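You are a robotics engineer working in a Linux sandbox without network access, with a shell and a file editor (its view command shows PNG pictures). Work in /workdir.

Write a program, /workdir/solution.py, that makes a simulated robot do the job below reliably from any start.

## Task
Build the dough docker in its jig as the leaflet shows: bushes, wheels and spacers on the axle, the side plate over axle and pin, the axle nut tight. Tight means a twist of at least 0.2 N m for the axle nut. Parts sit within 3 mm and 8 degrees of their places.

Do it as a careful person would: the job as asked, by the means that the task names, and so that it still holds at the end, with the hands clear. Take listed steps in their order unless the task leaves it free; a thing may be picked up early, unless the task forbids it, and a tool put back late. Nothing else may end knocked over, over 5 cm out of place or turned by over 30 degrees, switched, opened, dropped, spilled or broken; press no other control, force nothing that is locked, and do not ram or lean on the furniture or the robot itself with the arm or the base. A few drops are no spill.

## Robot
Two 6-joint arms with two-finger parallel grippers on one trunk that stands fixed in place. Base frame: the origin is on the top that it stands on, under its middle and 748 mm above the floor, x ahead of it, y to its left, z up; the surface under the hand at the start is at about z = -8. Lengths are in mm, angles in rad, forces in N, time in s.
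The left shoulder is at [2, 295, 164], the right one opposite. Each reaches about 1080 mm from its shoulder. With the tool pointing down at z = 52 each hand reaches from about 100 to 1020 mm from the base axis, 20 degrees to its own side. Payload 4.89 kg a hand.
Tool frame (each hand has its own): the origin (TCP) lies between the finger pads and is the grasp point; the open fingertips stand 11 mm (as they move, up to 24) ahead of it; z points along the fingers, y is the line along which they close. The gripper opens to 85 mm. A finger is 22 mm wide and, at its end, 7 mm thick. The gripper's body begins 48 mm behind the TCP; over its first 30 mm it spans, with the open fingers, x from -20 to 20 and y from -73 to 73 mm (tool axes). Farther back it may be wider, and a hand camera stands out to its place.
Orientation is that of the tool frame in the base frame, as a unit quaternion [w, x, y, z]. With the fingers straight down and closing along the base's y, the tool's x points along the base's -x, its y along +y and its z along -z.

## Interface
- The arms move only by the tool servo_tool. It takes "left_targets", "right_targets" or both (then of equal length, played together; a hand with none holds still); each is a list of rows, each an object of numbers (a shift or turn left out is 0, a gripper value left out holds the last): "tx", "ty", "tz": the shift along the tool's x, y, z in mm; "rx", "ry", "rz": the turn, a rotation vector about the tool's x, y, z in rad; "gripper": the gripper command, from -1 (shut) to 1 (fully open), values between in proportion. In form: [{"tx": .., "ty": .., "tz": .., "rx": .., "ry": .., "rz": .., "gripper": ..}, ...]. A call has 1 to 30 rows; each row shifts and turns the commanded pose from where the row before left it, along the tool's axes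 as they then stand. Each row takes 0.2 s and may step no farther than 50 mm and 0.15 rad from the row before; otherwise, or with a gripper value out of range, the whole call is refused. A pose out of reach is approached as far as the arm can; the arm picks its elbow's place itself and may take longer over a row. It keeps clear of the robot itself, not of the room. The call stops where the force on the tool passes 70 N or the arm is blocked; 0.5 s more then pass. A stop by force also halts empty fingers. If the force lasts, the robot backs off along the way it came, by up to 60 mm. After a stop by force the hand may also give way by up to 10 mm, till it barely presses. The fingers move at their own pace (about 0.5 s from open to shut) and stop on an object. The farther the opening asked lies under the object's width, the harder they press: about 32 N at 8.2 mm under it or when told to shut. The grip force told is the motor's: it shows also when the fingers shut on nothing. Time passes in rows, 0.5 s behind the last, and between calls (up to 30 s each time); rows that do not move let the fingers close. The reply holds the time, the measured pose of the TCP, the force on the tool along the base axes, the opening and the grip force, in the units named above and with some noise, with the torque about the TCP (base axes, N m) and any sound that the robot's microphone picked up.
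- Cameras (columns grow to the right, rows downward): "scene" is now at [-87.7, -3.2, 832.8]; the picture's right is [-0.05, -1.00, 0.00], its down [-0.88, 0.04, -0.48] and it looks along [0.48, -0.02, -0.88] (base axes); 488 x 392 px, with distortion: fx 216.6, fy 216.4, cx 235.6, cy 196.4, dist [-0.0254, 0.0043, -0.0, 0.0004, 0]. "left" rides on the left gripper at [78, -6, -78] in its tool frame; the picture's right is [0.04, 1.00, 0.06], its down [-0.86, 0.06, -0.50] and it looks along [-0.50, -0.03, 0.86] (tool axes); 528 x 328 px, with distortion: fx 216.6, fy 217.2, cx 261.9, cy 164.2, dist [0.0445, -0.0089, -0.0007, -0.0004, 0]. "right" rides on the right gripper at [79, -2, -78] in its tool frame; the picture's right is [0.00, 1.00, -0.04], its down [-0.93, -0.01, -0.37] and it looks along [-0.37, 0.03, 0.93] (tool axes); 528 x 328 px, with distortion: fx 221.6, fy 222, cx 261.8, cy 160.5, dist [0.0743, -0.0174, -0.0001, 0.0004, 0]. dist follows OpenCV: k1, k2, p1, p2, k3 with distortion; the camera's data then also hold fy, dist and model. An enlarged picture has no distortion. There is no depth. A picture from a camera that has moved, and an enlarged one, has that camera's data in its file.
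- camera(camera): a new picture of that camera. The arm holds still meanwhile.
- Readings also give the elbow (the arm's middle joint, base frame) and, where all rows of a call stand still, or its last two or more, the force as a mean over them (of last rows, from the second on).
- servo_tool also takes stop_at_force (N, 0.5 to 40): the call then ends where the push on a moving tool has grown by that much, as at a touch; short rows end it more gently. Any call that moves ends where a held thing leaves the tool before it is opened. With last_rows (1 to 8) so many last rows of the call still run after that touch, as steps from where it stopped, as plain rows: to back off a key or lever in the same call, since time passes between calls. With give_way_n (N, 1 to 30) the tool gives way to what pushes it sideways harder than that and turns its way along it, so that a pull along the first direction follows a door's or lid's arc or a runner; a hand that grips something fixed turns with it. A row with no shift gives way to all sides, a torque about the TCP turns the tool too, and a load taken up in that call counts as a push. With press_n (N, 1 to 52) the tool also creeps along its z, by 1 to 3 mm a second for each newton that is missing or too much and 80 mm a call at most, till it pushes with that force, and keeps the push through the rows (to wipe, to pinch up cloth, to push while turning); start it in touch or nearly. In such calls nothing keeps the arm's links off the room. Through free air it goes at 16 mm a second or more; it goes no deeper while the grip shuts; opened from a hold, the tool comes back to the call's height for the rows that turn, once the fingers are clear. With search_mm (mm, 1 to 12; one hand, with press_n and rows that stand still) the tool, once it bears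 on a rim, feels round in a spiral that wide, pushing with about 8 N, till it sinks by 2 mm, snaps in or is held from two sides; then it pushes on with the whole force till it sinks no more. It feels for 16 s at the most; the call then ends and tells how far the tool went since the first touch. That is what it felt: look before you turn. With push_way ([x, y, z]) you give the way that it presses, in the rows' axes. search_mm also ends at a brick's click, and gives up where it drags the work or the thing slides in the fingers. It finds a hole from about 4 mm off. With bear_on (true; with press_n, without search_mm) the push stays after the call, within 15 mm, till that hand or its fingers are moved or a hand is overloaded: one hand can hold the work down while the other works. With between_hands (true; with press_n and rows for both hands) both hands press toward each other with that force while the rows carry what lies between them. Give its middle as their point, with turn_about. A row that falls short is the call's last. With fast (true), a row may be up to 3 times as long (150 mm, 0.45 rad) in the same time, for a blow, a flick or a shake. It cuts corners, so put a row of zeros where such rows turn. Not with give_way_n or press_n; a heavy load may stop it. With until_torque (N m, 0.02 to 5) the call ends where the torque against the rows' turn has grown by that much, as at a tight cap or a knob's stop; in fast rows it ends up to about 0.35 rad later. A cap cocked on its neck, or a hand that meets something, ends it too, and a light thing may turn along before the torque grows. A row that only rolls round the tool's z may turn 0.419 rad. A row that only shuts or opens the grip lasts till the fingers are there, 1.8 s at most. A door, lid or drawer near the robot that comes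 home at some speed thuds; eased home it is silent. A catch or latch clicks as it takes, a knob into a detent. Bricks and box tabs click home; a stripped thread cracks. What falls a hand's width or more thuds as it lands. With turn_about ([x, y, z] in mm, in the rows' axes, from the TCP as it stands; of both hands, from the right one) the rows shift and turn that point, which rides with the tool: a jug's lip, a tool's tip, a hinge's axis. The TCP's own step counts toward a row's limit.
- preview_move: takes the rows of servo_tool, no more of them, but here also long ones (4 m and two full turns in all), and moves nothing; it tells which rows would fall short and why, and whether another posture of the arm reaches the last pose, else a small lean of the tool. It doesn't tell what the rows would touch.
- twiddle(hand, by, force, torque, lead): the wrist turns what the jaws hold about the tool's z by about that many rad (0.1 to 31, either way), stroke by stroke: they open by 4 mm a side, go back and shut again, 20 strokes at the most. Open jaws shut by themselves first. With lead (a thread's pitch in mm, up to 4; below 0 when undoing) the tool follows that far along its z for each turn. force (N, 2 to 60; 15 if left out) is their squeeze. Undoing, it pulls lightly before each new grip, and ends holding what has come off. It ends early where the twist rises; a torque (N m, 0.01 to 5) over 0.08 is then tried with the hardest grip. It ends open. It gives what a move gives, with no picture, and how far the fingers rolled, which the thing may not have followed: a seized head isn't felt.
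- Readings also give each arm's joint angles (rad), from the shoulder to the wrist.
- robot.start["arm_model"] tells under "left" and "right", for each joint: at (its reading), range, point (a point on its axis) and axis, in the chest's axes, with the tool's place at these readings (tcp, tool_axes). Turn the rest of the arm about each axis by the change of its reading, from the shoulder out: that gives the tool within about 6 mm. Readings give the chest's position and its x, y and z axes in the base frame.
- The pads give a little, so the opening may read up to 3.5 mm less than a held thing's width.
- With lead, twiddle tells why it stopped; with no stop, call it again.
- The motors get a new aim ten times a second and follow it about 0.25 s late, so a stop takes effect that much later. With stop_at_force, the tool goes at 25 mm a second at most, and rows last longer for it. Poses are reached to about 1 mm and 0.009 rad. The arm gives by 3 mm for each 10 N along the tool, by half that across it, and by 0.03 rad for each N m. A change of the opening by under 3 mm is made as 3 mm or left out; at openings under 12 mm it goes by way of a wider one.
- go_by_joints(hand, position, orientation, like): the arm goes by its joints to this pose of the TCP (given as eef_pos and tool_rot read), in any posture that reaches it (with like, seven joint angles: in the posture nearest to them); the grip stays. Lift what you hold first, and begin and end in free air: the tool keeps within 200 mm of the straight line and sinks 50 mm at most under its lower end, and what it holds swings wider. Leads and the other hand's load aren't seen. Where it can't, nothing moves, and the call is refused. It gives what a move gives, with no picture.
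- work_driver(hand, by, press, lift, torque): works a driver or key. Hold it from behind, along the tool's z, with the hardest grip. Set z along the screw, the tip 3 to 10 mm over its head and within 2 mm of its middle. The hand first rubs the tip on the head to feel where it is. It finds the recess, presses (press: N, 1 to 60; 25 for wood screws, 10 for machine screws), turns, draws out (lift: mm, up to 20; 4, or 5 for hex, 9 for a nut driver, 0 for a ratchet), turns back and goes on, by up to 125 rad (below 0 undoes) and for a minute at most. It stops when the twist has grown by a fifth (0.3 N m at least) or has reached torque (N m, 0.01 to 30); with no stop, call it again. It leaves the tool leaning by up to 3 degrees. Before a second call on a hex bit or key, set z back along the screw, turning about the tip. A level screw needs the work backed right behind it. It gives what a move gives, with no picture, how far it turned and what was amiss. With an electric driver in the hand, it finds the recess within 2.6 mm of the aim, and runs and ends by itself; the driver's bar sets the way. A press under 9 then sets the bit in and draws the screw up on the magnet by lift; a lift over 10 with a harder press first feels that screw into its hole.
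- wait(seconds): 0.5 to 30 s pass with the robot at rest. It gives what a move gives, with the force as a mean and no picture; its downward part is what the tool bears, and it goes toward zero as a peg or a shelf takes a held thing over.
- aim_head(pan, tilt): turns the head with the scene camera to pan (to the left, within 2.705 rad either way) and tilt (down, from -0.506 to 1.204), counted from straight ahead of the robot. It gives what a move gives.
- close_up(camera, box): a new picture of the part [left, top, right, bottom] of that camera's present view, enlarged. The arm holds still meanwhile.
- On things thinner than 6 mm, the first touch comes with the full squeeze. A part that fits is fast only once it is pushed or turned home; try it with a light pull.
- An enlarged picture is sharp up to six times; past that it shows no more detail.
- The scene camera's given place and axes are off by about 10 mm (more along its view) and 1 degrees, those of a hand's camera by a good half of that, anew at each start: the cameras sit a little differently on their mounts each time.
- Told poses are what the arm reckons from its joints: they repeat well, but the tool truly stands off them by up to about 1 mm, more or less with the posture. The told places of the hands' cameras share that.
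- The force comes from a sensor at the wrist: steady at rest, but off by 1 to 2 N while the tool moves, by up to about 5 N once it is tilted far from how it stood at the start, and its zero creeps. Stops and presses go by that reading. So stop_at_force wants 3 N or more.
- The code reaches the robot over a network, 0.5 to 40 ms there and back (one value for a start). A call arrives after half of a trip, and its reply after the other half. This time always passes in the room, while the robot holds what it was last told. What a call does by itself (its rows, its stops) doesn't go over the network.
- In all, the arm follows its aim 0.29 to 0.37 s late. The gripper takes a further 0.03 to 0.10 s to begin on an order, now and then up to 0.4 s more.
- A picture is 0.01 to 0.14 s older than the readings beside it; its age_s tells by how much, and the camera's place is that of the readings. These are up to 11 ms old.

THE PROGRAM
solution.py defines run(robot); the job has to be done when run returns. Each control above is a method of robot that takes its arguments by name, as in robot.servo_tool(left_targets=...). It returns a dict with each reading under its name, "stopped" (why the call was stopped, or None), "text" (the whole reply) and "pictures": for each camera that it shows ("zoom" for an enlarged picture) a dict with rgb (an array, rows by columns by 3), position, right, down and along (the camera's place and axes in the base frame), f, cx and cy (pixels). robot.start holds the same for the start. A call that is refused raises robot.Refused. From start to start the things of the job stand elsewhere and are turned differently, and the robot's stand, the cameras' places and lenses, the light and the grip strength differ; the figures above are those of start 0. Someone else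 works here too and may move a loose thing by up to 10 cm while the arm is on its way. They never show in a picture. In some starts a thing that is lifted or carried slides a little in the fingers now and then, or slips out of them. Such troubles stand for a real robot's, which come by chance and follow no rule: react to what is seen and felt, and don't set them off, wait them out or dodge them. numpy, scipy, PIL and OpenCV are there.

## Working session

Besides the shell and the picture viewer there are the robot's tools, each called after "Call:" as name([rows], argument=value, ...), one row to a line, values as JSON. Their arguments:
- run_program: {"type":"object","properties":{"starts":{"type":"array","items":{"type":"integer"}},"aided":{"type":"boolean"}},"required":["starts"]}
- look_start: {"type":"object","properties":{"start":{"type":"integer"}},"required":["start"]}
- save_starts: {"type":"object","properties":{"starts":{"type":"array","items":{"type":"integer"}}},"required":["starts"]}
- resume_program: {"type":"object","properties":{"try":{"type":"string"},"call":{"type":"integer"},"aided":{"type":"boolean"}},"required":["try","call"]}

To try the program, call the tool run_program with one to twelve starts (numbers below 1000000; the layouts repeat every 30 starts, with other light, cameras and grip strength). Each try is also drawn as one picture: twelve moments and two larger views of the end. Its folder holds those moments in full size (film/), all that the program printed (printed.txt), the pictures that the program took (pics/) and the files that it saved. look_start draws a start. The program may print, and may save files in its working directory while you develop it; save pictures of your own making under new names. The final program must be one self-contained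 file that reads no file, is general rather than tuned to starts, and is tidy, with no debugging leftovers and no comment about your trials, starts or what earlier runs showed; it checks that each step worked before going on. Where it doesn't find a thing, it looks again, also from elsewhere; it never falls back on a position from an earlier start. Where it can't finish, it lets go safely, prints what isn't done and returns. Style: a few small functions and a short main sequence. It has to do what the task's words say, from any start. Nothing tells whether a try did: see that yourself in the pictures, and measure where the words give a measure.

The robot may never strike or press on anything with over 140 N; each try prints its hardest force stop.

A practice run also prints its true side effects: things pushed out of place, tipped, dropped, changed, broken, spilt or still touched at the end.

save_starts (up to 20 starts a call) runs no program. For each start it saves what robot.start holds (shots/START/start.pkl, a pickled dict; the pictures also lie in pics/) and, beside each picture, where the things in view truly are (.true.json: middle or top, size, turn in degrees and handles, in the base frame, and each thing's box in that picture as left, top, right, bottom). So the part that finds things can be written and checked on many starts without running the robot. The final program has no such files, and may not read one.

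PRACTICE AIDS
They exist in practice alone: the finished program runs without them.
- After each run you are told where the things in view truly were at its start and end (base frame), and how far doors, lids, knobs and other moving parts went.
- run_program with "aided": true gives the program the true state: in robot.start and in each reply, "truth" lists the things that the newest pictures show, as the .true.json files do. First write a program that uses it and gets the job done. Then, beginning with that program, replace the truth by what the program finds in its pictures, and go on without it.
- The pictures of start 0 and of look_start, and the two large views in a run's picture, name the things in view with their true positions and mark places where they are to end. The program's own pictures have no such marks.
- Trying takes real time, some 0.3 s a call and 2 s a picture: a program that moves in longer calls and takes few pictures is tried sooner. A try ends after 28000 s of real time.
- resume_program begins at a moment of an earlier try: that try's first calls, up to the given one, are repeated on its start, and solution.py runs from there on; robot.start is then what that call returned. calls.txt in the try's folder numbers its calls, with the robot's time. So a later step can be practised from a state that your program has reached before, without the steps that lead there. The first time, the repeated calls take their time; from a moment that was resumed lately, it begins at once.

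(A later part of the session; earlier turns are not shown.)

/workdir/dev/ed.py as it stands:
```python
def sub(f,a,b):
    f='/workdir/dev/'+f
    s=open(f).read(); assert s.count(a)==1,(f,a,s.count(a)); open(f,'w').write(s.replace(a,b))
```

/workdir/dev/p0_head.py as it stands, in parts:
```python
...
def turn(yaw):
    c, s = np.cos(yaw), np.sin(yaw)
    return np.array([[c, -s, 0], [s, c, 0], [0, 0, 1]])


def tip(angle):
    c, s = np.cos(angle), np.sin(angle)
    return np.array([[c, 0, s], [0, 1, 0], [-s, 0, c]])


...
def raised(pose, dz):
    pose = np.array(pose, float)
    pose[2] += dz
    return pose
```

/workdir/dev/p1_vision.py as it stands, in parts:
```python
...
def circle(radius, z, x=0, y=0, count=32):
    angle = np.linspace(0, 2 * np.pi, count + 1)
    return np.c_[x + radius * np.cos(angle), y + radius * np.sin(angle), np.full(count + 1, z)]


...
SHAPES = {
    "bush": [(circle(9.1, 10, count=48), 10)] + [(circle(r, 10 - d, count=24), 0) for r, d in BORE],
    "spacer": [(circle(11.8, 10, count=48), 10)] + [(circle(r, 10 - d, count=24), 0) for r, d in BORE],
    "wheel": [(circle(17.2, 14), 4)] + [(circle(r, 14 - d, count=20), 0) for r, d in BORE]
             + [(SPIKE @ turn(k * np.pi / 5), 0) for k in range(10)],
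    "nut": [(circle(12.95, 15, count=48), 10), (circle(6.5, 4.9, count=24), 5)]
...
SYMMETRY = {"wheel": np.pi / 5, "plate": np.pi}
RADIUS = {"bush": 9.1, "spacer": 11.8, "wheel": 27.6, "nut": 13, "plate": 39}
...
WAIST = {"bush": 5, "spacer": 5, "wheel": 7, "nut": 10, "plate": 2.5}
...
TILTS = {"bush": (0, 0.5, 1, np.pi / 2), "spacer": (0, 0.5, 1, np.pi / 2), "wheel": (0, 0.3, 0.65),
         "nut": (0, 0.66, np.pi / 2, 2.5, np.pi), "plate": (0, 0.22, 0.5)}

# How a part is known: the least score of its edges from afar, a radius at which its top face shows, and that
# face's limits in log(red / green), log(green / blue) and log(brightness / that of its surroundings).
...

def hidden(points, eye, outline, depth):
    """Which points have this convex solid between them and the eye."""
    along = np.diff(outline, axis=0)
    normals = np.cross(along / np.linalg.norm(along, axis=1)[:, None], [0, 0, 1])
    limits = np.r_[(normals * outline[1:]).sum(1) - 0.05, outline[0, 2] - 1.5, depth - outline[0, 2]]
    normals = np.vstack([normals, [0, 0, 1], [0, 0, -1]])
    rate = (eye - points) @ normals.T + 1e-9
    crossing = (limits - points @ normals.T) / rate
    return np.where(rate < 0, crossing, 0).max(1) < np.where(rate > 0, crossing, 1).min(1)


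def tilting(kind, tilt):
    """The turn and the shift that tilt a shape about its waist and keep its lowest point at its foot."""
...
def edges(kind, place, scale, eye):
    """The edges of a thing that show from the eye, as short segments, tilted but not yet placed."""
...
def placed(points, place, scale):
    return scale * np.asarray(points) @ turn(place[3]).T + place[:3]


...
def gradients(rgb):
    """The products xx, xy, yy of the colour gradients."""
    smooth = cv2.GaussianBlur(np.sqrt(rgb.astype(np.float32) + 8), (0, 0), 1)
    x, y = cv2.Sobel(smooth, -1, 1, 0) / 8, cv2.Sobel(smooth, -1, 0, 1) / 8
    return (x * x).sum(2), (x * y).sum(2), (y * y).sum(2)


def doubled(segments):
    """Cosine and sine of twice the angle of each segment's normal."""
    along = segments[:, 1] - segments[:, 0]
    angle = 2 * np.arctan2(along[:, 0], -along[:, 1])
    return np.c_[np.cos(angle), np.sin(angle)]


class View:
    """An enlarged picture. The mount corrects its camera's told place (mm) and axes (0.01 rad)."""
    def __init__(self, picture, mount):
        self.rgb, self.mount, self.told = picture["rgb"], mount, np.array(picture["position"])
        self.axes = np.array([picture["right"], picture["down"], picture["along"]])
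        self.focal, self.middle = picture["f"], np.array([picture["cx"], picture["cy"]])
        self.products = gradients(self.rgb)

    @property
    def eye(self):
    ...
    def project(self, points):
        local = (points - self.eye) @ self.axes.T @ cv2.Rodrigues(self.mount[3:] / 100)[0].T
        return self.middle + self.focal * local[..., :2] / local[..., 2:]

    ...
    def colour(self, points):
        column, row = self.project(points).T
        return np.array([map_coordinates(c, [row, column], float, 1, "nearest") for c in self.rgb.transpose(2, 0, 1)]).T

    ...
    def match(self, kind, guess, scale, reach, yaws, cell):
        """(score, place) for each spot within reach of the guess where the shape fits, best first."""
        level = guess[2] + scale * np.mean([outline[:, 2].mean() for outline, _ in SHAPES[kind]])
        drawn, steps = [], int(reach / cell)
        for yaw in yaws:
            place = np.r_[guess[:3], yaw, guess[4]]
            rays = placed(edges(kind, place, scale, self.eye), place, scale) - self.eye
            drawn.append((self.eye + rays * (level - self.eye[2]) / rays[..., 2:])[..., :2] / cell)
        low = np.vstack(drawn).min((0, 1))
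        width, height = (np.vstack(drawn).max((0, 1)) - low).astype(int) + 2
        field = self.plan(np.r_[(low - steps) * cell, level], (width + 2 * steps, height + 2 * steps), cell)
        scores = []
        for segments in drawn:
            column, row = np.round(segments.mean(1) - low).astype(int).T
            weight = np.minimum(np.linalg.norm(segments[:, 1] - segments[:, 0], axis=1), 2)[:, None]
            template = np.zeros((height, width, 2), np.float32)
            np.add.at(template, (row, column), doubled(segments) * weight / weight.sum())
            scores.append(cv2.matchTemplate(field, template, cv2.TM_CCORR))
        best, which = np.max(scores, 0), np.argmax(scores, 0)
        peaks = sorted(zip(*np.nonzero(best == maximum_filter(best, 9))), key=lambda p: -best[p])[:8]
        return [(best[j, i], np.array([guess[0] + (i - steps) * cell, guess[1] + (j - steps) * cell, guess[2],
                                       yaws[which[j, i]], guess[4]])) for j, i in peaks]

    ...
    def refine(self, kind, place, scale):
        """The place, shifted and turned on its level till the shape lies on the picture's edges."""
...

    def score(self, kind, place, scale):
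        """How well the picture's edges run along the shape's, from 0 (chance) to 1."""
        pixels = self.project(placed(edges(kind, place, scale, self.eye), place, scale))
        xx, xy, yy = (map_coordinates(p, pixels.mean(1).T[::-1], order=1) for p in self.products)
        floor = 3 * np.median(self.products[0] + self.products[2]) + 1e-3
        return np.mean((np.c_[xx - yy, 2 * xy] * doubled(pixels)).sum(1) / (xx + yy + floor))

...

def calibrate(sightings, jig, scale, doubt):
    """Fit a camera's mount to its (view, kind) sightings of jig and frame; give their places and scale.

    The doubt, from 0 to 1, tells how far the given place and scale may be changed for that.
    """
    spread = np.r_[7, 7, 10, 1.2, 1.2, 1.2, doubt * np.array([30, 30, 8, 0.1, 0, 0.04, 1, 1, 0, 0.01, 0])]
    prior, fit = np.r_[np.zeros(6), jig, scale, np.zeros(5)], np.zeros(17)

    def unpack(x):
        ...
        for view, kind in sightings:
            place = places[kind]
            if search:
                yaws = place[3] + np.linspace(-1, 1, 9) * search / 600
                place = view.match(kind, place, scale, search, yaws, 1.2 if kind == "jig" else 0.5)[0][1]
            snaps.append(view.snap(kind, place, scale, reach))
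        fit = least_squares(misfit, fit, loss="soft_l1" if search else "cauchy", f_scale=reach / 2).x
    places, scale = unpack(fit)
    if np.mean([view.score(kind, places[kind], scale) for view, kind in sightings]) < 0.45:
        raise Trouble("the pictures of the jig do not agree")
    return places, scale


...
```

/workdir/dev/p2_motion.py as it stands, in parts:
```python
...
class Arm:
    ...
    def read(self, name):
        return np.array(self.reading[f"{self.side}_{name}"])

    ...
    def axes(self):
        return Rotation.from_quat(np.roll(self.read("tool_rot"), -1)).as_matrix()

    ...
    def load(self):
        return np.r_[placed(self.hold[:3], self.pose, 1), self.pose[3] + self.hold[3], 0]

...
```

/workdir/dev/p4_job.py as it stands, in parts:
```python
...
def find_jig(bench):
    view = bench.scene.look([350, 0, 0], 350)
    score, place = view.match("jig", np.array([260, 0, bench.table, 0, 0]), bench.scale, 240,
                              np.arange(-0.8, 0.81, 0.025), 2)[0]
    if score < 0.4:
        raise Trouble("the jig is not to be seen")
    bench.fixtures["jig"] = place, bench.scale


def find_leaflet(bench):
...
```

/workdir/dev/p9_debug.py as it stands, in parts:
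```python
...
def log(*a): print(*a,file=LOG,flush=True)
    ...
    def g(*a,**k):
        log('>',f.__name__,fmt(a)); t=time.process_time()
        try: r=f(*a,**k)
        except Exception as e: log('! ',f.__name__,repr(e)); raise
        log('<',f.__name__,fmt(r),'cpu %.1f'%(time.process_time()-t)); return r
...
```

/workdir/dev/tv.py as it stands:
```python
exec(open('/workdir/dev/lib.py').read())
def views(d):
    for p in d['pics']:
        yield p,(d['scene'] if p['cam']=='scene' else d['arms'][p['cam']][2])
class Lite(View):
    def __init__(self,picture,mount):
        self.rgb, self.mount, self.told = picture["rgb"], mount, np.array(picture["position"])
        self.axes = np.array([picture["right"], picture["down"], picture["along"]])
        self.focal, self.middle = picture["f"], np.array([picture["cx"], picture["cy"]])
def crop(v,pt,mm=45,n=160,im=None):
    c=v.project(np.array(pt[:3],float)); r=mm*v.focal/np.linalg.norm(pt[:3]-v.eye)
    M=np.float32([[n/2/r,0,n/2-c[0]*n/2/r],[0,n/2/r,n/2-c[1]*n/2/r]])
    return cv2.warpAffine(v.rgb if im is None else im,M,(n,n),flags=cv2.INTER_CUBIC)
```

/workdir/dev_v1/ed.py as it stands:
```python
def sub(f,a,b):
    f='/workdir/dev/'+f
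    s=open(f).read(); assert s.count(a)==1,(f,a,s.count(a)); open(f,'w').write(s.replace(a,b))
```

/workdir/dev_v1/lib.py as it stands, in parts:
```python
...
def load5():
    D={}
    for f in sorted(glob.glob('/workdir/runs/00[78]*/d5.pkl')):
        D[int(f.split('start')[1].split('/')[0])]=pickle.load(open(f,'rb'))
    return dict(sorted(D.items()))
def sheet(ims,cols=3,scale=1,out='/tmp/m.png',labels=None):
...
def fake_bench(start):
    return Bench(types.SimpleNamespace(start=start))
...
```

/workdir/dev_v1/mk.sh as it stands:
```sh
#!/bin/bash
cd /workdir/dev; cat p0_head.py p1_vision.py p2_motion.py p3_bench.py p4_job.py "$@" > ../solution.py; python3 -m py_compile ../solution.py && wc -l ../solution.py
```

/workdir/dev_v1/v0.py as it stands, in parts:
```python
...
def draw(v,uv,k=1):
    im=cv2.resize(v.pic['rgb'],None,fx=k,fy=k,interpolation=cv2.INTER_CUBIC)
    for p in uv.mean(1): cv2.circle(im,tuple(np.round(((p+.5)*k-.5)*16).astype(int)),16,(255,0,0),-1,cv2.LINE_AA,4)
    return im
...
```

View /tmp/m.png

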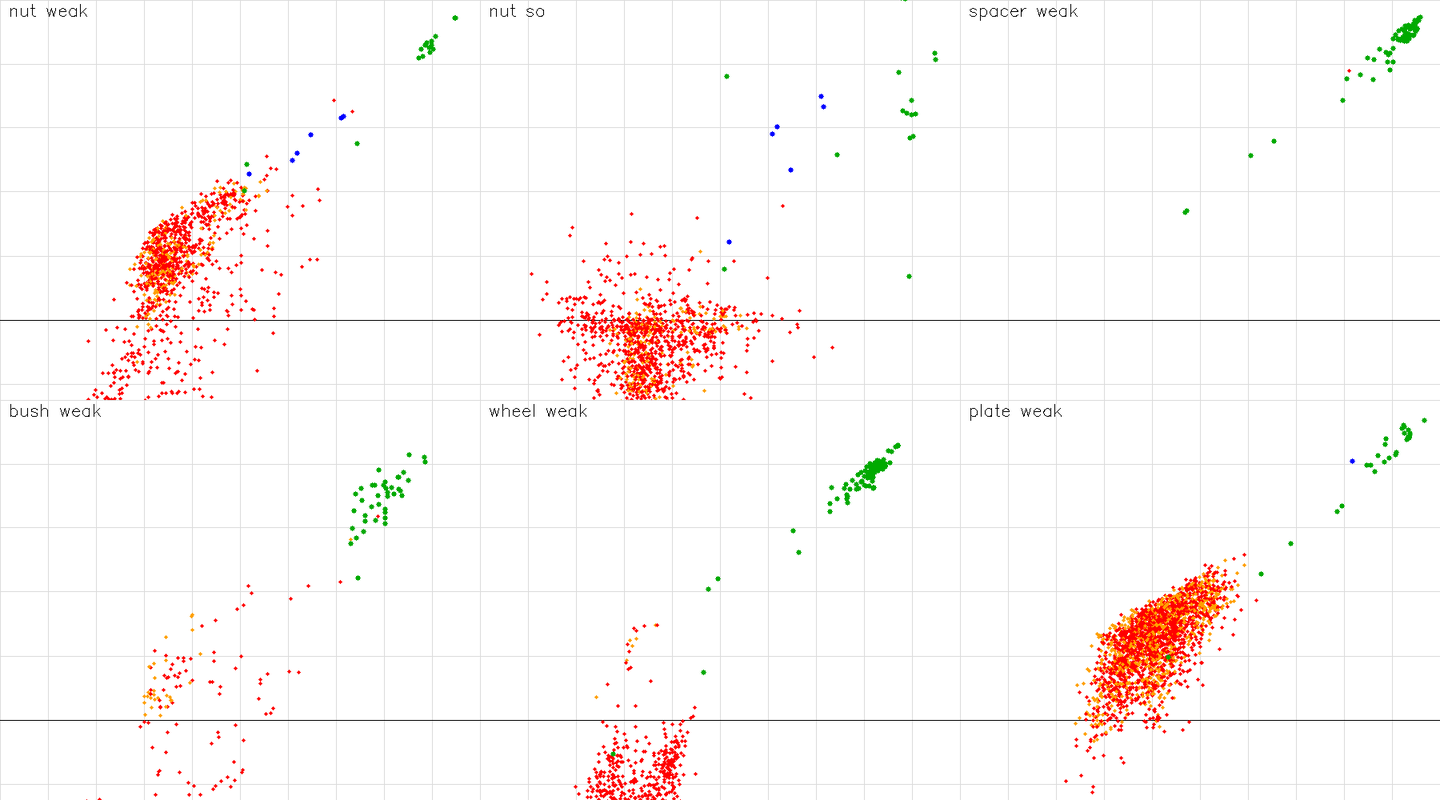

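```bash
cd /workdir/dev; cp -r /workdir/dev /workdir/dev_v2 2>/dev/null; rm -f /workdir/dev_v2/*.pkl; python3 - <<'E'
from ed import sub
s=open('p1_vision.py').read()
a=s.index('# How a part is known'); b=s.index('def hidden')
s=s[:a]+'''# How a part is known: the least evidence from afar, a radius that lies in its material, its limits in
# log(red / green) and log(green / blue), and the mix of log colours in which it stands out from the table.
LOOKS = {"bush": (0.56, 7.7, (-0.45, -0.4), (0.3, 0.4), (-0.4, -0.4, -0.4)),
         "spacer": (0.5, 9.4, (0.5, -9), (9, 9), (1, -1, 0)),
         "wheel": (0.44, 12, (-0.4, -0.4), (0.3, 0.4), (0.3, 0.3, 0.3)),
         "nut": (0.56, 9.4, (-0.25, 0.2), (0.42, 9), (0.2, 0.8, -1)),
         "plate": (0.58, 9, (-0.6, -0.6), (0.2, 0.3), (0, 0, 0))}


'''+s[b:]
a=s.index('    def score(self'); b=s.index('def calibrate')
s=s[:a]+'''    def scores(self, kind, place, scale):
        """For eight directions, how well the picture's edges run along the shape's, from 0 (chance) to 1."""
        pixels = self.project(placed(edges(kind, place, scale, self.eye), place, scale))
        xx, xy, yy = (map_coordinates(p, pixels.mean(1).T[::-1], order=1) for p in self.products)
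        agreement = (np.c_[xx - yy, 2 * xy] * doubled(pixels)).sum(1) / (xx + yy + self.grain)
        lengths = np.linalg.norm(pixels[:, 1] - pixels[:, 0], axis=1)
        weights = lengths * (1 + circle(1, 0, count=8)[1:, :2] @ doubled(pixels).T) ** 3
        return weights @ agreement / weights.sum(1)

    def evidence(self, kind, place, scale):
        """How much edges and colours speak for such a part at the place."""
        (_, radius, low, high, mix), (axes, shift) = LOOKS[kind], tilting(kind, place[4])
        ring = circle(radius, WAIST[kind]) @ axes.T + shift
        inside, around = (np.log(self.colour(placed(points, place, scale)) + 5)
                          for points in (ring, ring.mean(0) + circle(RADIUS[kind] + 8, 0)))
        tint, scores = -np.diff(np.median(inside, 0)), self.scores(kind, place, scale)
        contrast = np.clip(np.percentile(inside @ mix, 25) - np.percentile(around @ mix, 75), 0, 0.4)
        return ((tint > low) & (tint < high)).all() * ((scores.min() + scores.mean()) / 2 + 0.4 * contrast)

    def spot(self, kind, middle, scale, reach, least, tilts=(0,), levels=(0,)):
        """(merit, place) wherever near the middle such a part shows, at one of the tilts and levels."""
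        found = []
        for tilt, level in itertools.product(tilts, levels):
            askew, guess = 0 < tilt < np.pi, np.r_[raised(middle, level)[:3], 0, tilt]
            yaws = np.arange(0, 2 * np.pi if askew else SYMMETRY.get(kind, 0.01), 0.08 if kind in SYMMETRY else 0.2)
            peaks = self.match(kind, guess, scale, reach, yaws, 0.8 if reach > 30 else 0.4)
            for place in [self.refine(kind, place, scale) for fit, place in peaks if fit >= min(0.4, peaks[0][0])]:
                evidence = self.evidence(kind, place, scale)
                if evidence > least:
                    found.append((evidence + 0.1 * (tilt == np.pi) - 0.07 * askew - 0.004 * level, place))
        return found


'''+s[b:]
open('p1_vision.py','w').write(s)
sub('p1_vision.py','''        self.products = gradients(self.rgb)
''','''        self.products = gradients(self.rgb)
        self.grain = 3 * np.median(self.products[0] + self.products[2]) + 1e-3
''')
sub('p1_vision.py','view.score(kind, places[kind], scale) for','view.scores(kind, places[kind], scale) for')
sub('p1_vision.py','''            template = np.zeros((height, width, 2), np.float32)
            np.add.at(template, (row, column), doubled(segments) * weight / weight.sum())
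''','''            pattern = weight * (doubled(segments) - np.average(doubled(segments), 0, weight[:, 0]))
            template = np.zeros((height, width, 2), np.float32)
            np.add.at(template, (row, column), pattern / (pattern * doubled(segments)).sum())
''')
E
cat t1.py t2.py t3.py | head -80
```

```text
from v0 import *
D=pickle.load(open('d3.pkl','rb'))['data']
V={n:[View(d['pic']) for d in D if d['name']==n] for n in ('wheel','plate','axle','pin','frame')}
def pins(r0,r1,w0,w1,z):
    out=[]
    for k in range(10):
        S=seg(poly([(r0,-w0),(r1,-w1),(r1,w1),(r0,w0)],n=3),z)[[0,1,2,4,6,7,8]]
        out.append(place(S,np.array([0,0,0,k*np.pi/5])))
    return np.vstack(out)
def wheel(p): return place(np.vstack([seg(circle(p[4]),0),seg(circle(p[5]),0),pins(19,p[6],p[7],p[8],p[9])]),p)
def plate(p): return place(np.vstack([seg(rect(p[4],p[5],p[6]),0),seg(circle(p[8],p[7],20),0),seg(circle(p[9],-p[7],20),0)]),p)
def axle(p): return place(np.vstack([seg(circle(p[4],0,20),0),seg(circle(p[5]),p[6])]),np.r_[p[:3],0])
def pin(p): return place(np.vstack([seg(circle(p[4],0,20),0),seg(rect(p[5],p[6],p[7]),p[8])]),p)
def solve(items,nc):
    x=np.concatenate([np.zeros(nc)]+[np.array(i[2],float) for i in items]); idx=np.cumsum([nc]+[len(i[2]) for i in items])
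    def uvs(x): return [v.proj(f(x[idx[k]:idx[k+1]]),x[:nc]) for k,(f,vs,_) in enumerate(items) for v in vs]
    views=[v for i in items for v in i[1]]; x0=x.copy()
    for it,(reach,sr) in enumerate(((4,110),(4,20),(3,6),(2,0),(1.5,0),(1.5,0))):
        obs=[]
        for v,uv in zip(views,uvs(x)):
            sh,sc=v.search(uv,sr)
            if it in(0,5): print((tuple(map(int,sh)),round(float(sc),2)),end='')
            obs.append(v.snap(uv+sh,reach))
        def res(x): return np.concatenate([((uv.mean(1)-p)*n).sum(1)*w for uv,(p,n,w) in zip(uvs(x),obs)]+[(x-x0)*0.01])
        if it==0: x=least_squares(res,x).x
        r=least_squares(res,x,loss='cauchy',f_scale=reach/3); x=r.x
        print('\n',it,np.median(abs(r.fun)),x[:nc])
    for k in range(len(items)): print(x[idx[k]:idx[k+1]])
    return x,[draw(v,uv) for v,uv in zip(views,uvs(x))]
if __name__=='__main__':
  for nc in (7,6):
    x,ims=solve([(wheel,V['wheel'],[225,121,5.5,np.radians(129),16.5,7,26.5,2.7,1.5,-6.7]),(plate,V['plate'],[250,43,-3,np.radians(-99),-37.5,37.5,12.5,24.5,3.7,3.7])],nc)
    x,ims2=solve([(axle,V['axle'],[251.5,-62,154,0,1.8,5,-17]),(pin,V['pin'],[300,-67,147,-0.1,1.8,-5,5,12.5,-10])],nc)
  save(ims[:2]+ims[5:6]+ims[10:12]+ims[15:16]+ims2[:1]+ims2[6:8]+ims2[9:10]+ims2[15:17])
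from t1 import *
import io,contextlib
D4=pickle.load(open('d4.pkl','rb'))['data']
W=lambda *ns:[View(d['pic']) for d in D4 if d['name'] in ns]
O=np.array([251.48,-61.9,0,-0.103])
def board(p): return place(np.vstack([seg(rect(p[0],p[1],p[2],n=16),p[3])]+[seg(circle(p[4],x,8)+[0,y],p[5]) for x in p[6:8] for y in (p[8],-p[8])]+[seg(poly([(30,p[9]),(p[10],p[9]),(p[10],-p[9]),(30,-p[9])],n=8),p[11])]+[seg(poly([(30,p[12]),(p[13],p[12]),(p[13],-p[12]),(30,-p[12])],n=8),p[11])]),O)
def ring(p): return place(np.vstack([seg(circle(p[3]),0),seg(circle(p[4]),0),seg(circle(p[5]),p[6])]),np.r_[p[:3],0])
f=io.StringIO()
with contextlib.redirect_stdout(f):
  x,ims=solve([(axle,V['axle'],[251.5,-62,153.7,0,1.7,5,-15.2]),(pin,V['pin'],[301.3,-67,147.8,-0.1,2,-4.8,4.8,12.5,-9.4]),
   (board,V['frame'],[-32,195,40,4,3,5.5,-23,110,32,22,-22,13,13,-13]),
   (ring,W('bush','bush_in'),[364,50,1.8,8.7,6.7,5.7,-1]),(ring,W('spacer','spacer_in'),[178,-6,1.8,11.3,6.7,5.7,-1]),(ring,W('nut','nut_in'),[149,-218,6.6,12,4.1,3.1,-1])],6)
print('\n'.join(f.getvalue().split('\n')[-9:]))
save([ims[i] for i in (0,6,18,20,23,25,28,30,32)])
exec(open('p0_head.py').read()+open('p2_motion.py').read())
import pickle,types,time
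np.set_printoptions(precision=3,suppress=True)
rb=types.SimpleNamespace(start=pickle.load(open('../shots/0/start.pkl','rb')))
for d in pickle.load(open('d3.pkl','rb'))['data'][::4]:
    a=Arm(rb,d['hand']); p,R=d['pose']
    a.reading={d['hand']+'_eef_pos':p,d['hand']+'_tool_rot':np.roll(Rotation.from_matrix(R).as_quat(),1)}
    print(d['hand'],a.pose,a.posture(a.pose)[0]-np.delete(d['q'],2))
P=a.pose
t=time.time()
for i in range(100): a.posture(P)
print((time.time()-t)*10); t=time.time()
for i in range(100): hand_balls(P,30)
print((time.time()-t)*10,len(hand_balls(P,30)))
for s in range(12):
    st=pickle.load(open(f'../shots/{s}/start.pkl','rb')); print(st['arm_model']['left']['point'][0],st['arm_model']['right']['point'][0],[(np.round(Arm(types.SimpleNamespace(start=st),h).axes.T@(st['pictures'][h]['position']-st[h+'_eef_pos'])),st['pictures'][h]['along'].round(2)) for h in SIDE])
```

```bash
cd /workdir; cat > dev/reg.py <<'E'
exec(open('/workdir/dev/tv.py').read())
S=pickle.load(open('/workdir/dev/s12.pkl','rb')); print(len(S),[k for k in S[0]])
from collections import defaultdict
G=defaultdict(list)
for s in S:
    v=View(s['pic'],s['mount']); g=np.r_[s['guess'][:4],0]
    cat='held' if s['holds'] else 'table' if g[2]<3 else 'seat'
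    f=v.spot(s['kind'],g,s['scale'],{'held':12,'table':25,'seat':8}[cat],0.1)
    e,p=max(f,key=lambda e:e[0]) if f else (0,g)
    G[cat,s['kind'],s['found'] is not None].append(e)
    if s['found'] is not None and np.linalg.norm(p[:2]-s['found'][:2])>0.3: print('moved',cat,s['kind'],s['call'],p[:2]-s['found'][:2],e)
for k in sorted(G): print(k,len(G[k]),np.sort(G[k])[:6],np.max(G[k]).round(2))
E
python3 dev/reg.py; python3 - <<'E'
exec(open('/workdir/dev/tv.py').read())
for k,d in load5().items():
    b=fake_bench(d['start']); P=dict(d['pics']); out=[]
    M=View.match
    def m(s,*a): r=M(s,*a); out.append(r[0][0]); return r
    View.match=m
    b.scene.look=lambda *a: View(P[('wide',)],np.zeros(6))
    try: find_jig(b)
    except Trouble as t: print(t)
    sj=out[0]; out.clear()
    b.scene.look=lambda *a: View(P[('leaflet',)],np.zeros(6))
    try: find_leaflet(b)
    except Trouble as t: print(t)
    View.match=M
    print(k,'%.2f %.2f'%(sj,max(out[2::3])),*[b.fixtures[n][0][:4]-d['fix'][n][0] for n in d['fix'] if n in b.fixtures])
E
```

```text
261 ['n', 'call', 'side', 'kind', 'guess', 'found', 'mount', 'scale', 'pose', 'holds', 'args', 'start', 'pic']
moved held nut 449 [0.87 0.23] 0
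moved seat nut 459 [-0.08 -0.34] 0.6089581159040826
moved table nut 511 [0.45 0.08] 0.6516811225442418
moved table nut 641 [0.66 0.56] 0.6306174087536106
moved table nut 660 [-0.24 -0.67] 0.660980017305976
('held', 'bush', True) 10 [0.72 0.73 0.74 0.76 0.77 0.81] 0.95
('held', 'nut', False) 18 [0.38 0.42 0.43 0.44 0.45 0.46] 0.67
('held', 'nut', True) 3 [0.   0.76 0.76] 0.76
('held', 'plate', True) 5 [0.68 0.75 0.78 0.8  0.84] 0.84
('held', 'spacer', True) 20 [0.67 0.73 0.78 0.79 0.8  0.8 ] 0.95
('held', 'wheel', True) 26 [0.48 0.52 0.52 0.53 0.53 0.53] 0.69
('seat', 'bush', True) 10 [0.54 0.58 0.58 0.59 0.6  0.61] 0.73
('seat', 'nut', False) 10 [0. 0. 0. 0. 0. 0.] 0.73
('seat', 'nut', True) 2 [0.61 0.73] 0.73
('seat', 'plate', False) 3 [0.   0.13 0.17] 0.17
('seat', 'plate', True) 5 [0.62 0.65 0.71 0.73 0.76] 0.76
('seat', 'spacer', True) 20 [0.66 0.67 0.68 0.7  0.7  0.72] 0.8
('seat', 'wheel', True) 25 [0.53 0.58 0.59 0.6  0.6  0.61] 0.82
('table', 'bush', True) 12 [0.81 0.83 0.85 0.86 0.87 0.87] 1.05
('table', 'nut', True) 25 [0.63 0.65 0.66 0.76 0.79 0.79] 0.97
('table', 'plate', True) 8 [0.76 0.83 0.91 0.91 0.92 0.93] 0.98
('table', 'spacer', True) 27 [0.98 1.   1.   1.   1.   1.01] 1.11
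('table', 'wheel', True) 32 [0.78 0.78 0.81 0.86 0.86 0.86] 1.02
1 0.61 0.94 [ 6.75 -4.14 -3.   -0.02] [10. -8. -3. -0.]
2 0.61 0.89 [14.56 -1.85  0.   -0.01] [14.   -8.    0.   -0.01]
3 0.48 0.90 [16.68 -7.5  -1.    0.01] [30.   -4.   -1.    0.01]
4 0.55 0.93 [-6.03 13.36 -3.    0.03] [-4. 20. -3.  0.]
5 0.51 0.91 [21.95  2.96  0.    0.01] [29.    7.    0.    0.01]
6 0.58 0.87 [ -7.23 -16.89   3.    -0.01] [ -3. -17.   3.   0.]
7 0.54 0.94 [ 5.09  8.05 -5.   -0.  ] [ 3.    7.   -5.   -0.01]
8 0.63 0.87
9 0.55 0.94 [27.25 14.5  -2.    0.02] [29.   18.   -2.    0.01]
10 0.58 0.91 [ 6.2   3.86 -5.   -0.01] [ 2.    2.   -5.   -0.01]
11 0.58 0.87 [ 0.66 24.    0.   -0.  ] [ 2.   20.    0.   -0.04]
30 0.62 0.89 [-5.5   8.22  3.    0.  ] [-13.    13.     3.     0.02]
```

```bash
cd /workdir; python3 - <<'E'
exec(open('/workdir/dev/tv.py').read())
S=pickle.load(open('/workdir/dev/s12.pkl','rb'))
from collections import defaultdict
G=defaultdict(list); ims=[];lab=[]
for s in S:
    v=View(s['pic'],s['mount']); kind=s['kind']
    if s['found'] is None and not s['holds']: continue
    g=np.r_[(s['guess'] if s['found'] is None else s['found'])[:4],0]
    cat='held' if s['holds'] else 'table' if g[2]<3 else 'seat'
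    t=-np.diff(np.median(np.log(v.colour(placed(circle(LOOKS[kind][1],WAIST[kind]),g,s['scale']))+5),0))
    G[kind,cat].append(t)
    if kind=='nut' and not (s['start']==3 and s['call']>480): ims.append(crop(v,raised(g,8),30,180)); lab.append('%s %d %s\n%.2f %.2f\n%.2f'%(s['start'],s['call'],cat,*t,max([0]+[e for e,p in v.spot(kind,g,s['scale'],10,0.1)])))
for k in sorted(G): print(k,np.min(G[k],0),np.max(G[k],0))
sheet(ims,10,labels=lab)
E
```

```text
('bush', 'held') [-0.28 -0.1 ] [-0.1   0.09]
('bush', 'seat') [-0.25 -0.26] [0.04 0.08]
('bush', 'table') [-0.27 -0.16] [-0.    0.07]
('nut', 'held') [0.09 0.71] [0.44 0.98]
('nut', 'seat') [0.15 0.67] [0.4  0.79]
('nut', 'table') [-0.08  0.27] [0.4 0.8]
('plate', 'held') [-0.01  0.07] [0.18 0.19]
('plate', 'seat') [-0.04  0.07] [0.18 0.22]
('plate', 'table') [-0.32 -0.15] [0.02 0.06]
('spacer', 'held') [ 0.55 -0.03] [1.21 0.29]
('spacer', 'seat') [ 0.61 -0.14] [1.18 0.47]
('spacer', 'table') [ 0.76 -0.04] [1.39 0.59]
('wheel', 'held') [-0.18 -0.16] [0.14 0.24]
('wheel', 'seat') [-0.16 -0.26] [0.13 0.23]
('wheel', 'table') [-0.13 -0.18] [0.12 0.22]
```

View /tmp/m.png

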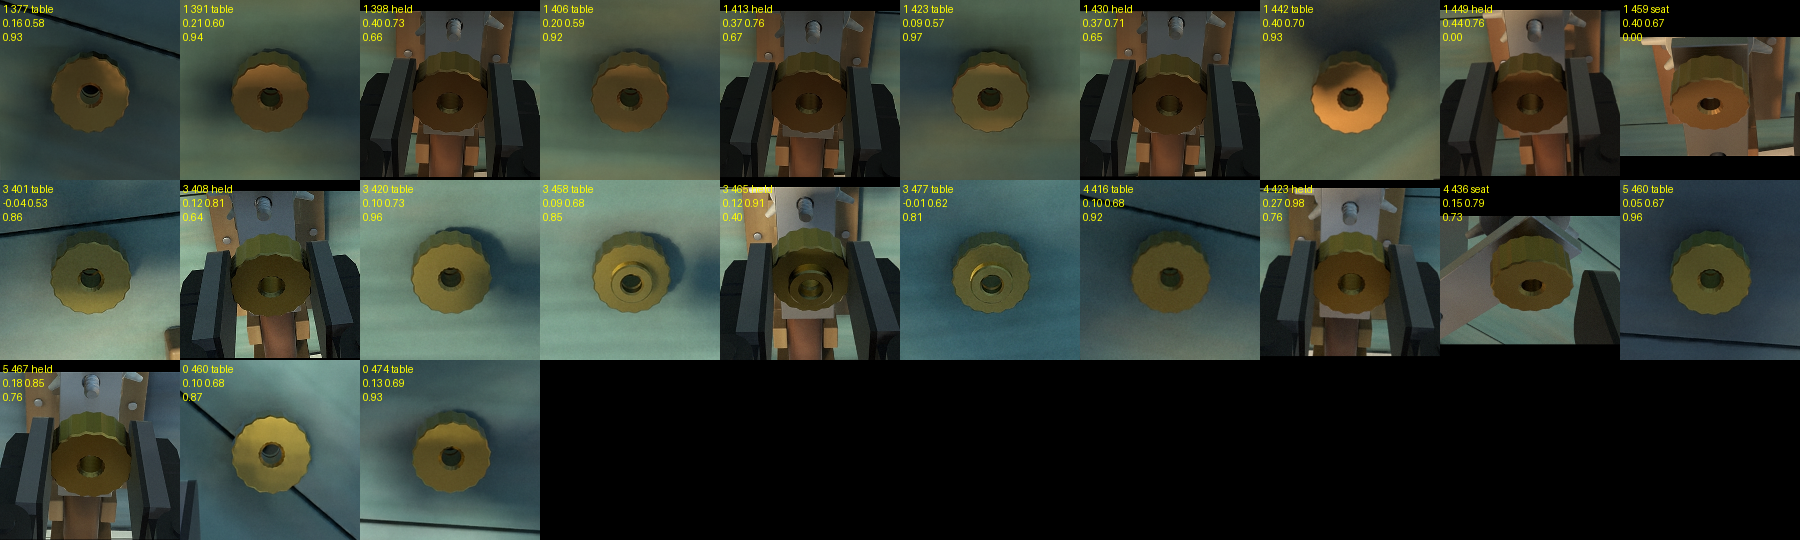

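```bash
cd /workdir/dev; python3 - <<'E'
from ed import sub
s=open('p1_vision.py').read()
a=s.index('# How a part is known'); b=s.index('def hidden')
s=s[:a]+'''# How a part is known: the least evidence from afar, a radius that lies in its material, the low and high
# limits of its tint, and the mix of log colours in which it stands out from the table. A tint is
# log(red * blue / green ** 2), log(red / blue) and log(brightness / that of the surroundings).
LOOKS = {"bush": (0.56, 7.7, (-0.5, -0.75, -9), (0.3, 0.5, 0), (-0.4, -0.4, -0.4)),
         "spacer": (0.5, 9.4, (0.15, 0.25, -9), (9, 9, 9), (1, -1, 0)),
         "wheel": (0.44, 12, (-0.5, -0.75, -9), (0.3, 0.65, 9), (0.3, 0.3, 0.3)),
         "nut": (0.56, 9.4, (-9, 0.1, -9), (-0.1, 9, 9), (0.2, 0.8, -1)),
         "plate": (0.58, 9, (-0.5, -0.9, -9), (0.3, 0.7, 9), (0, 0, 0))}


'''+s[b:]
open('p1_vision.py','w').write(s)
sub('p1_vision.py','''        tint, scores = -np.diff(np.median(inside, 0)), self.scores(kind, place, scale)
''','''        (red, green, blue), scores = np.median(inside, 0), self.scores(kind, place, scale)
        tint = np.array([red + blue - 2 * green, red - blue, green - np.median(around[:, 1])])
''')
sub('p4_job.py','score < 0.4:','score < 0.33:')
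E
cd ..; python3 dev/reg.py; python3 - <<'E'
exec(open('/workdir/dev/tv.py').read())
S=pickle.load(open('/workdir/dev/s12.pkl','rb'))
from collections import defaultdict
G=defaultdict(list)
for st in range(6):
    L=[s for s in S if s['start']==st and not s['holds'] and s['guess'][2]>3 and s['found'] is not None]
    for a,b in zip(L,L[1:]):
        v=View(a['pic'],a['mount']); g=np.r_[b['guess'][:4],0]
        f=v.spot(b['kind'],g,a['scale'],8,0.05); e,p=max(f,key=lambda e:e[0]) if f else (0,g)
        G[b['kind']].append((round(float(e),2),round(float(np.linalg.norm((p-g)[:2])),1)))
for k in G: print(k,sorted(G[k])[::-1][:8])
E
```

```text
261 ['n', 'call', 'side', 'kind', 'guess', 'found', 'mount', 'scale', 'pose', 'holds', 'args', 'start', 'pic']
moved seat nut 459 [-0.08 -0.34] 0.6089581159040826
moved table nut 511 [0.45 0.08] 0.6516811225442418
moved table nut 641 [0.66 0.56] 0.6306174087536106
moved table nut 660 [-0.24 -0.67] 0.660980017305976
('held', 'bush', True) 10 [0.72 0.73 0.74 0.76 0.77 0.81] 0.95
('held', 'nut', False) 18 [0.38 0.42 0.43 0.44 0.45 0.46] 0.67
('held', 'nut', True) 3 [0.72 0.76 0.76] 0.76
('held', 'plate', True) 5 [0.68 0.75 0.78 0.8  0.84] 0.84
('held', 'spacer', True) 20 [0.67 0.73 0.78 0.79 0.8  0.8 ] 0.95
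('held', 'wheel', True) 26 [0.48 0.52 0.52 0.53 0.53 0.53] 0.69
('seat', 'bush', True) 10 [0.54 0.58 0.58 0.59 0.6  0.61] 0.73
('seat', 'nut', False) 10 [0. 0. 0. 0. 0. 0.] 0.73
('seat', 'nut', True) 2 [0.61 0.73] 0.73
('seat', 'plate', False) 3 [0.   0.13 0.17] 0.17
('seat', 'plate', True) 5 [0.62 0.65 0.71 0.73 0.76] 0.76
('seat', 'spacer', True) 20 [0.66 0.67 0.68 0.7  0.7  0.72] 0.8
('seat', 'wheel', True) 25 [0.53 0.58 0.59 0.6  0.6  0.61] 0.82
('table', 'bush', True) 12 [0.81 0.83 0.85 0.86 0.87 0.87] 1.05
('table', 'nut', True) 25 [0.63 0.65 0.66 0.76 0.79 0.79] 0.97
('table', 'plate', True) 8 [0.76 0.83 0.91 0.91 0.92 0.93] 0.98
('table', 'spacer', True) 27 [0.98 1.   1.   1.   1.   1.01] 1.11
('table', 'wheel', True) 32 [0.78 0.78 0.81 0.86 0.86 0.86] 1.02
wheel [(0.14, 8.0), (0.14, 7.6), (0.14, 6.7), (0.13, 8.2), (0.12, 8.3), (0.12, 7.6), (0.11, 8.0), (0.1, 6.3)]
spacer [(0.0, 0.0), (0.0, 0.0), (0.0, 0.0), (0.0, 0.0), (0.0, 0.0), (0.0, 0.0), (0.0, 0.0), (0.0, 0.0)]
bush [(0.1, 5.0), (0.0, 0.0), (0.0, 0.0), (0.0, 0.0), (0.0, 0.0)]
plate [(0.16, 7.9), (0.11, 5.9), (0.11, 5.6), (0.09, 4.2), (0.08, 5.6)]
nut [(0.0, 0.0), (0.0, 0.0)]
```

```bash
cd /workdir; python3 - <<'E'
exec(open('/workdir/dev/tv.py').read())
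S=pickle.load(open('/workdir/dev/s12.pkl','rb'))
def table(v,kind,g,sc,reach):
    return np.array([max([0]+[v.evidence(kind,p,sc) for e,p in v.spot(kind,g,sc,reach,0.05,(t,))]) for t in TILTS[kind]])
for s in S:
    if s['kind']!='nut' or (s['found'] is None and not s['holds']) or s['call']>600: continue
    v=View(s['pic'],s['mount']); g=np.r_[s['guess'][:4],0]
    t=table(v,'nut',g,s['scale'],12)
    print(s['start'],s['call'],'held' if s['holds'] else 'table' if g[2]<3 else 'seat','UPSIDE' if s['start']==3 and s['call']>450 else '',t,'%.2f'%(t[-1]-t[0]))
ims=[];lab=[]
for r,kind,pt,calls in (('013_start2','nut',(322,-189),(166,352)),('013_start6','nut',(456,292),(154,452,772,775,779,782,797,800,804)),('013_start6','spacer',(449,307),(772,775,779,782))):
    d=pickle.load(open(f'/workdir/runs/{r}/dbg.pkl','rb')); z,sc=d['fix']['jig'][0][2],d['fix']['jig'][1]
    for p,m in views(d):
        if p['call'] in calls:
            v=View(p,m); g=np.r_[pt,z,0,0]; e,pl=max(v.spot(kind,g,sc,25,0.1,TILTS[kind],(0,10,20)),key=lambda e:e[0])
            im=v.rgb.copy(); draw(im,v,kind,pl,sc); ims.append(crop(v,raised(g,10),35,240,im)); lab.append('%d %s\n%.2f\n%s'%(p['call'],pl,v.evidence(kind,pl,sc),table(v,kind,g,sc,25)))
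sheet(ims,8,labels=lab)
E
```

```text
1 377 table  [0.93 0.7  0.47 0.5  0.62] -0.31
1 391 table  [0.94 0.59 0.27 0.43 0.62] -0.32
1 398 held  [0.66 0.43 0.43 0.51 0.4 ] -0.25
1 406 table  [0.92 0.64 0.29 0.52 0.61] -0.31
1 413 held  [0.67 0.54 0.41 0.46 0.41] -0.26
1 423 table  [0.97 0.62 0.32 0.53 0.62] -0.35
1 430 held  [0.65 0.49 0.47 0.42 0.35] -0.30
1 442 table  [0.94 0.64 0.39 0.48 0.58] -0.35
1 449 held  [0.72 0.6  0.6  0.49 0.38] -0.34
1 459 seat  [0.61 0.36 0.37 0.43 0.31] -0.30
3 401 table  [0.86 0.46 0.35 0.44 0.53] -0.33
3 408 held  [0.64 0.44 0.24 0.39 0.24] -0.40
3 420 table  [0.96 0.62 0.43 0.54 0.55] -0.42
3 458 table UPSIDE [0.85 0.67 0.53 0.6  0.97] 0.12
3 465 held UPSIDE [0.38 0.43 0.32 0.39 0.69] 0.31
3 477 table UPSIDE [0.81 0.58 0.41 0.58 0.92] 0.11
3 484 held UPSIDE [0.45 0.38 0.38 0.35 0.62] 0.16
3 494 table UPSIDE [0.83 0.6  0.38 0.49 0.83] 0.00
3 501 held UPSIDE [0.42 0.22 0.21 0.27 0.67] 0.25
3 511 table UPSIDE [0.65 0.61 0.37 0.6  0.96] 0.31
3 518 held UPSIDE [0.5  0.25 0.   0.2  0.65] 0.15
3 530 table UPSIDE [0.76 0.55 0.43 0.41 0.95] 0.19
3 537 held UPSIDE [0.54 0.4  0.26 0.39 0.75] 0.21
3 547 table UPSIDE [0.86 0.63 0.5  0.63 1.02] 0.16
3 554 held UPSIDE [0.47 0.27 0.39 0.29 0.69] 0.22
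3 567 table UPSIDE [0.79 0.6  0.44 0.6  0.96] 0.18
3 574 held UPSIDE [0.44 0.32 0.22 0.26 0.79] 0.34
3 586 table UPSIDE [0.84 0.64 0.47 0.7  1.01] 0.17
3 593 held UPSIDE [0.6  0.26 0.22 0.28 0.71] 0.11
4 416 table  [0.93 0.56 0.42 0.47 0.6 ] -0.33
4 423 held  [0.76 0.57 0.41 0.47 0.35] -0.41
4 436 seat  [0.73 0.42 0.37 0.5  0.21] -0.53
5 460 table  [0.96 0.61 0.35 0.5  0.59] -0.38
5 467 held  [0.76 0.42 0.48 0.45 0.44] -0.32
0 460 table  [0.87 0.75 0.37 0.5  0.59] -0.28
0 474 table  [0.93 0.66 0.37 0.52 0.61] -0.32
```

View /tmp/m.png

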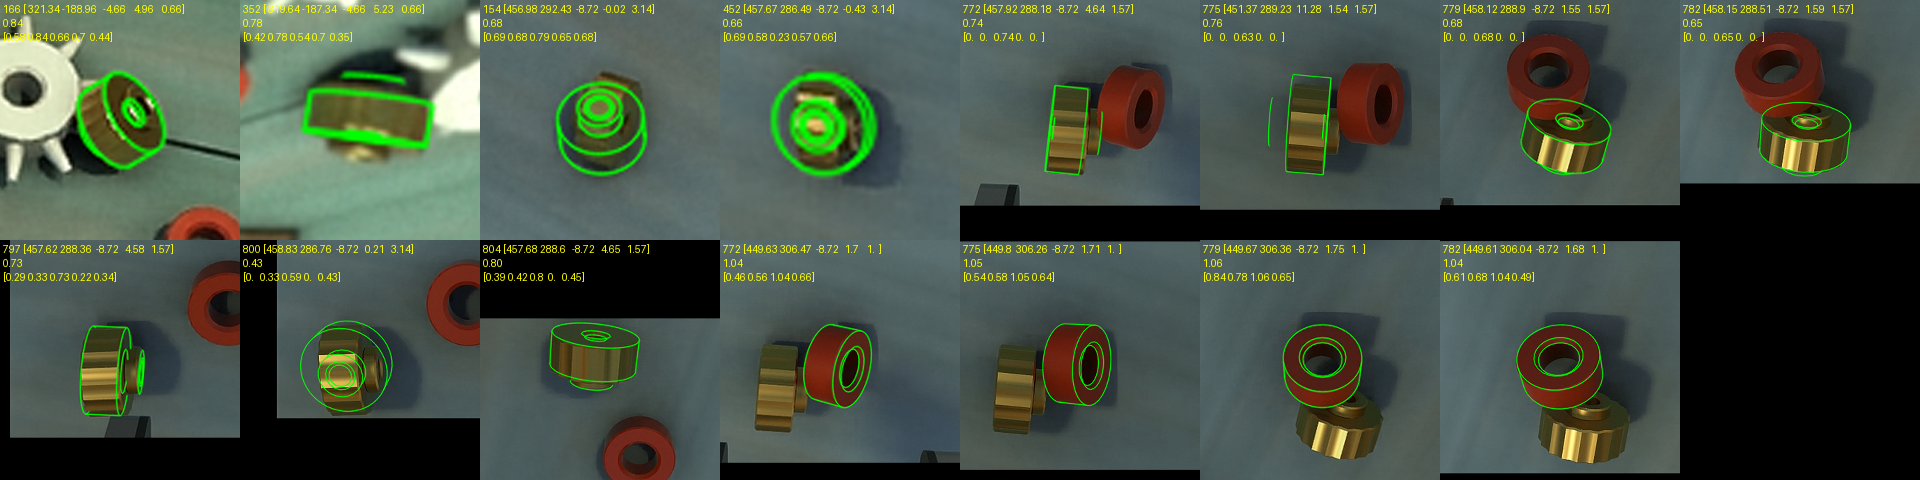

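```bash
cd /workdir/dev; python3 - <<'E'
from ed import sub
s=open('p1_vision.py').read()
a=s.index('# How a part is known'); b=s.index('def hidden')
s=s[:a]+'''# How a part is known: the least evidence from afar, the low and high limits of its tint, and the mix of log
# colours in which it stands out from the table. A tint is log(red * blue / green ** 2), log(red / blue) and
# log(brightness / that of the surroundings).
LOOKS = {"bush": (0.56, (-0.5, -0.75, -9), (0.3, 0.5, 0), (-1, -1, -1)),
         "spacer": (0.5, (0.15, 0.25, -9), (9, 9, 9), (1, -1, 0)),
         "wheel": (0.44, (-0.5, -0.75, -9), (0.3, 0.65, 9), (1, 1, 1)),
         "nut": (0.56, (-9, 0.1, -9), (-0.1, 9, 9), (0.2, 0.8, -1)),
         "plate": (0.58, (-0.5, -0.9, -9), (0.3, 0.7, 9), (0, 0, 0))}


'''+s[b:]
a=s.index('    def evidence(self'); b=s.index('def calibrate')
s=s[:a]+'''    def shades(self, kind, place, scale):
        """The log colours of the pixels within the shape's silhouette, and of those in a band round it."""
        (axes, shift), mask = tilting(kind, place[4]), np.zeros(self.rgb.shape[:2], np.uint8)
        for outline, depth in SHAPES[kind]:
            corners = placed(np.vstack([outline, outline - [0, 0, depth]]) @ axes.T + shift, place, scale)
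            cv2.fillConvexPoly(mask, cv2.convexHull(np.int32(16 * self.project(corners))), 1, shift=4)
        band = maximum_filter(mask, 1 + 2 * int(1 + 5 * self.focal / np.linalg.norm(place[:3] - self.eye)))
        return np.log(self.rgb[mask > 0] + 5.0), np.log(self.rgb[band > mask] + 5.0)

    def evidence(self, kind, place, scale):
        """How much edges and colours speak for such a part at the place."""
        (inside, around), (_, low, high, mix) = self.shades(kind, place, scale), LOOKS[kind]
        if not len(inside) or not len(around):
            return 0
        (red, green, blue), scores = np.median(inside, 0), self.scores(kind, place, scale)
        tint = np.array([red + blue - 2 * green, red - blue, green - np.median(around[:, 1])])
        between = (np.median(inside @ mix) + np.median(around @ mix)) / 2
        contrast = np.subtract(*(np.clip(shades @ mix - between, -0.1, 0.1).mean() for shades in (inside, around)))
        return ((tint > low) & (tint < high)).all() * ((scores.min() + scores.mean()) / 2 + 3 * max(contrast - 0.1, 0))

    def spot(self, kind, middle, scale, reach, least, tilts=(0,), levels=(0,)):
        """(merit, place) wherever near the middle such a part shows, at one of the tilts and levels."""
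        found, yaws = [], np.arange(0, np.pi, 0.08 if kind in SYMMETRY else 0.2)
        for tilt, level in itertools.product(tilts, levels):
            askew, guess = 0 < tilt < np.pi, np.r_[raised(middle, level)[:3], 0, tilt]
            for half in [yaws, yaws + np.pi] if askew else [yaws[yaws < SYMMETRY.get(kind, 0.01)]]:
                peaks = self.match(kind, guess, scale, reach, half, 0.8 if reach > 30 else 0.4)
                for place in [self.refine(kind, peak, scale) for fit, peak in peaks if fit >= min(0.35, peaks[0][0])]:
                    evidence = self.evidence(kind, place, scale)
                    collar_shows = kind == "nut" and (self.eye - place[:3]) @ turn(place[3]) @ tip(tilt)[:, 2] < 0
                    if evidence > least:
                        found.append((evidence + 0.1 * collar_shows - 0.05 * askew - 0.004 * level, place))
        return found


'''+s[b:]
open('p1_vision.py','w').write(s)
E
cd ..; cat > dev/tn.py <<'E'
exec(open('/workdir/dev/tv.py').read())
def table(v,kind,g,sc,reach):
    out=[]
    for t in TILTS[kind]:
        f=v.spot(kind,g,sc,reach,0.05,(t,))
        out.append('/'.join('%.2f'%max([0]+[v.evidence(kind,p,sc) for e,p in f if (p[3]%(2*np.pi)>np.pi)==h or t!=np.pi/2]) for h in ((0,1) if t==np.pi/2 else (0,))))
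    return ' '.join(out)
ims=[];lab=[]
for r,kind,pt,calls in (('013_start2','nut',(322,-189),(166,352)),('013_start6','nut',(456,292),(154,452,772,775,779,782,797,800,804)),('013_start6','spacer',(449,307),(772,))):
    d=pickle.load(open(f'/workdir/runs/{r}/dbg.pkl','rb')); z,sc=d['fix']['jig'][0][2],d['fix']['jig'][1]
    for p,m in views(d):
        if p['call'] in calls:
            v=View(p,m); g=np.r_[pt,z,0,0]; e,pl=max(v.spot(kind,g,sc,25,0.1,TILTS[kind],(0,10,20)),key=lambda e:e[0])
            im=v.rgb.copy(); draw(im,v,kind,pl,sc); ims.append(crop(v,raised(g,10),35,280,im)); lab.append('%d %s\n%.2f\n%s'%(p['call'],pl,v.evidence(kind,pl,sc),table(v,kind,g,sc,25)))
sheet(ims,6,labels=lab)
E
python3 dev/tn.py
```

```text
(no output)
```

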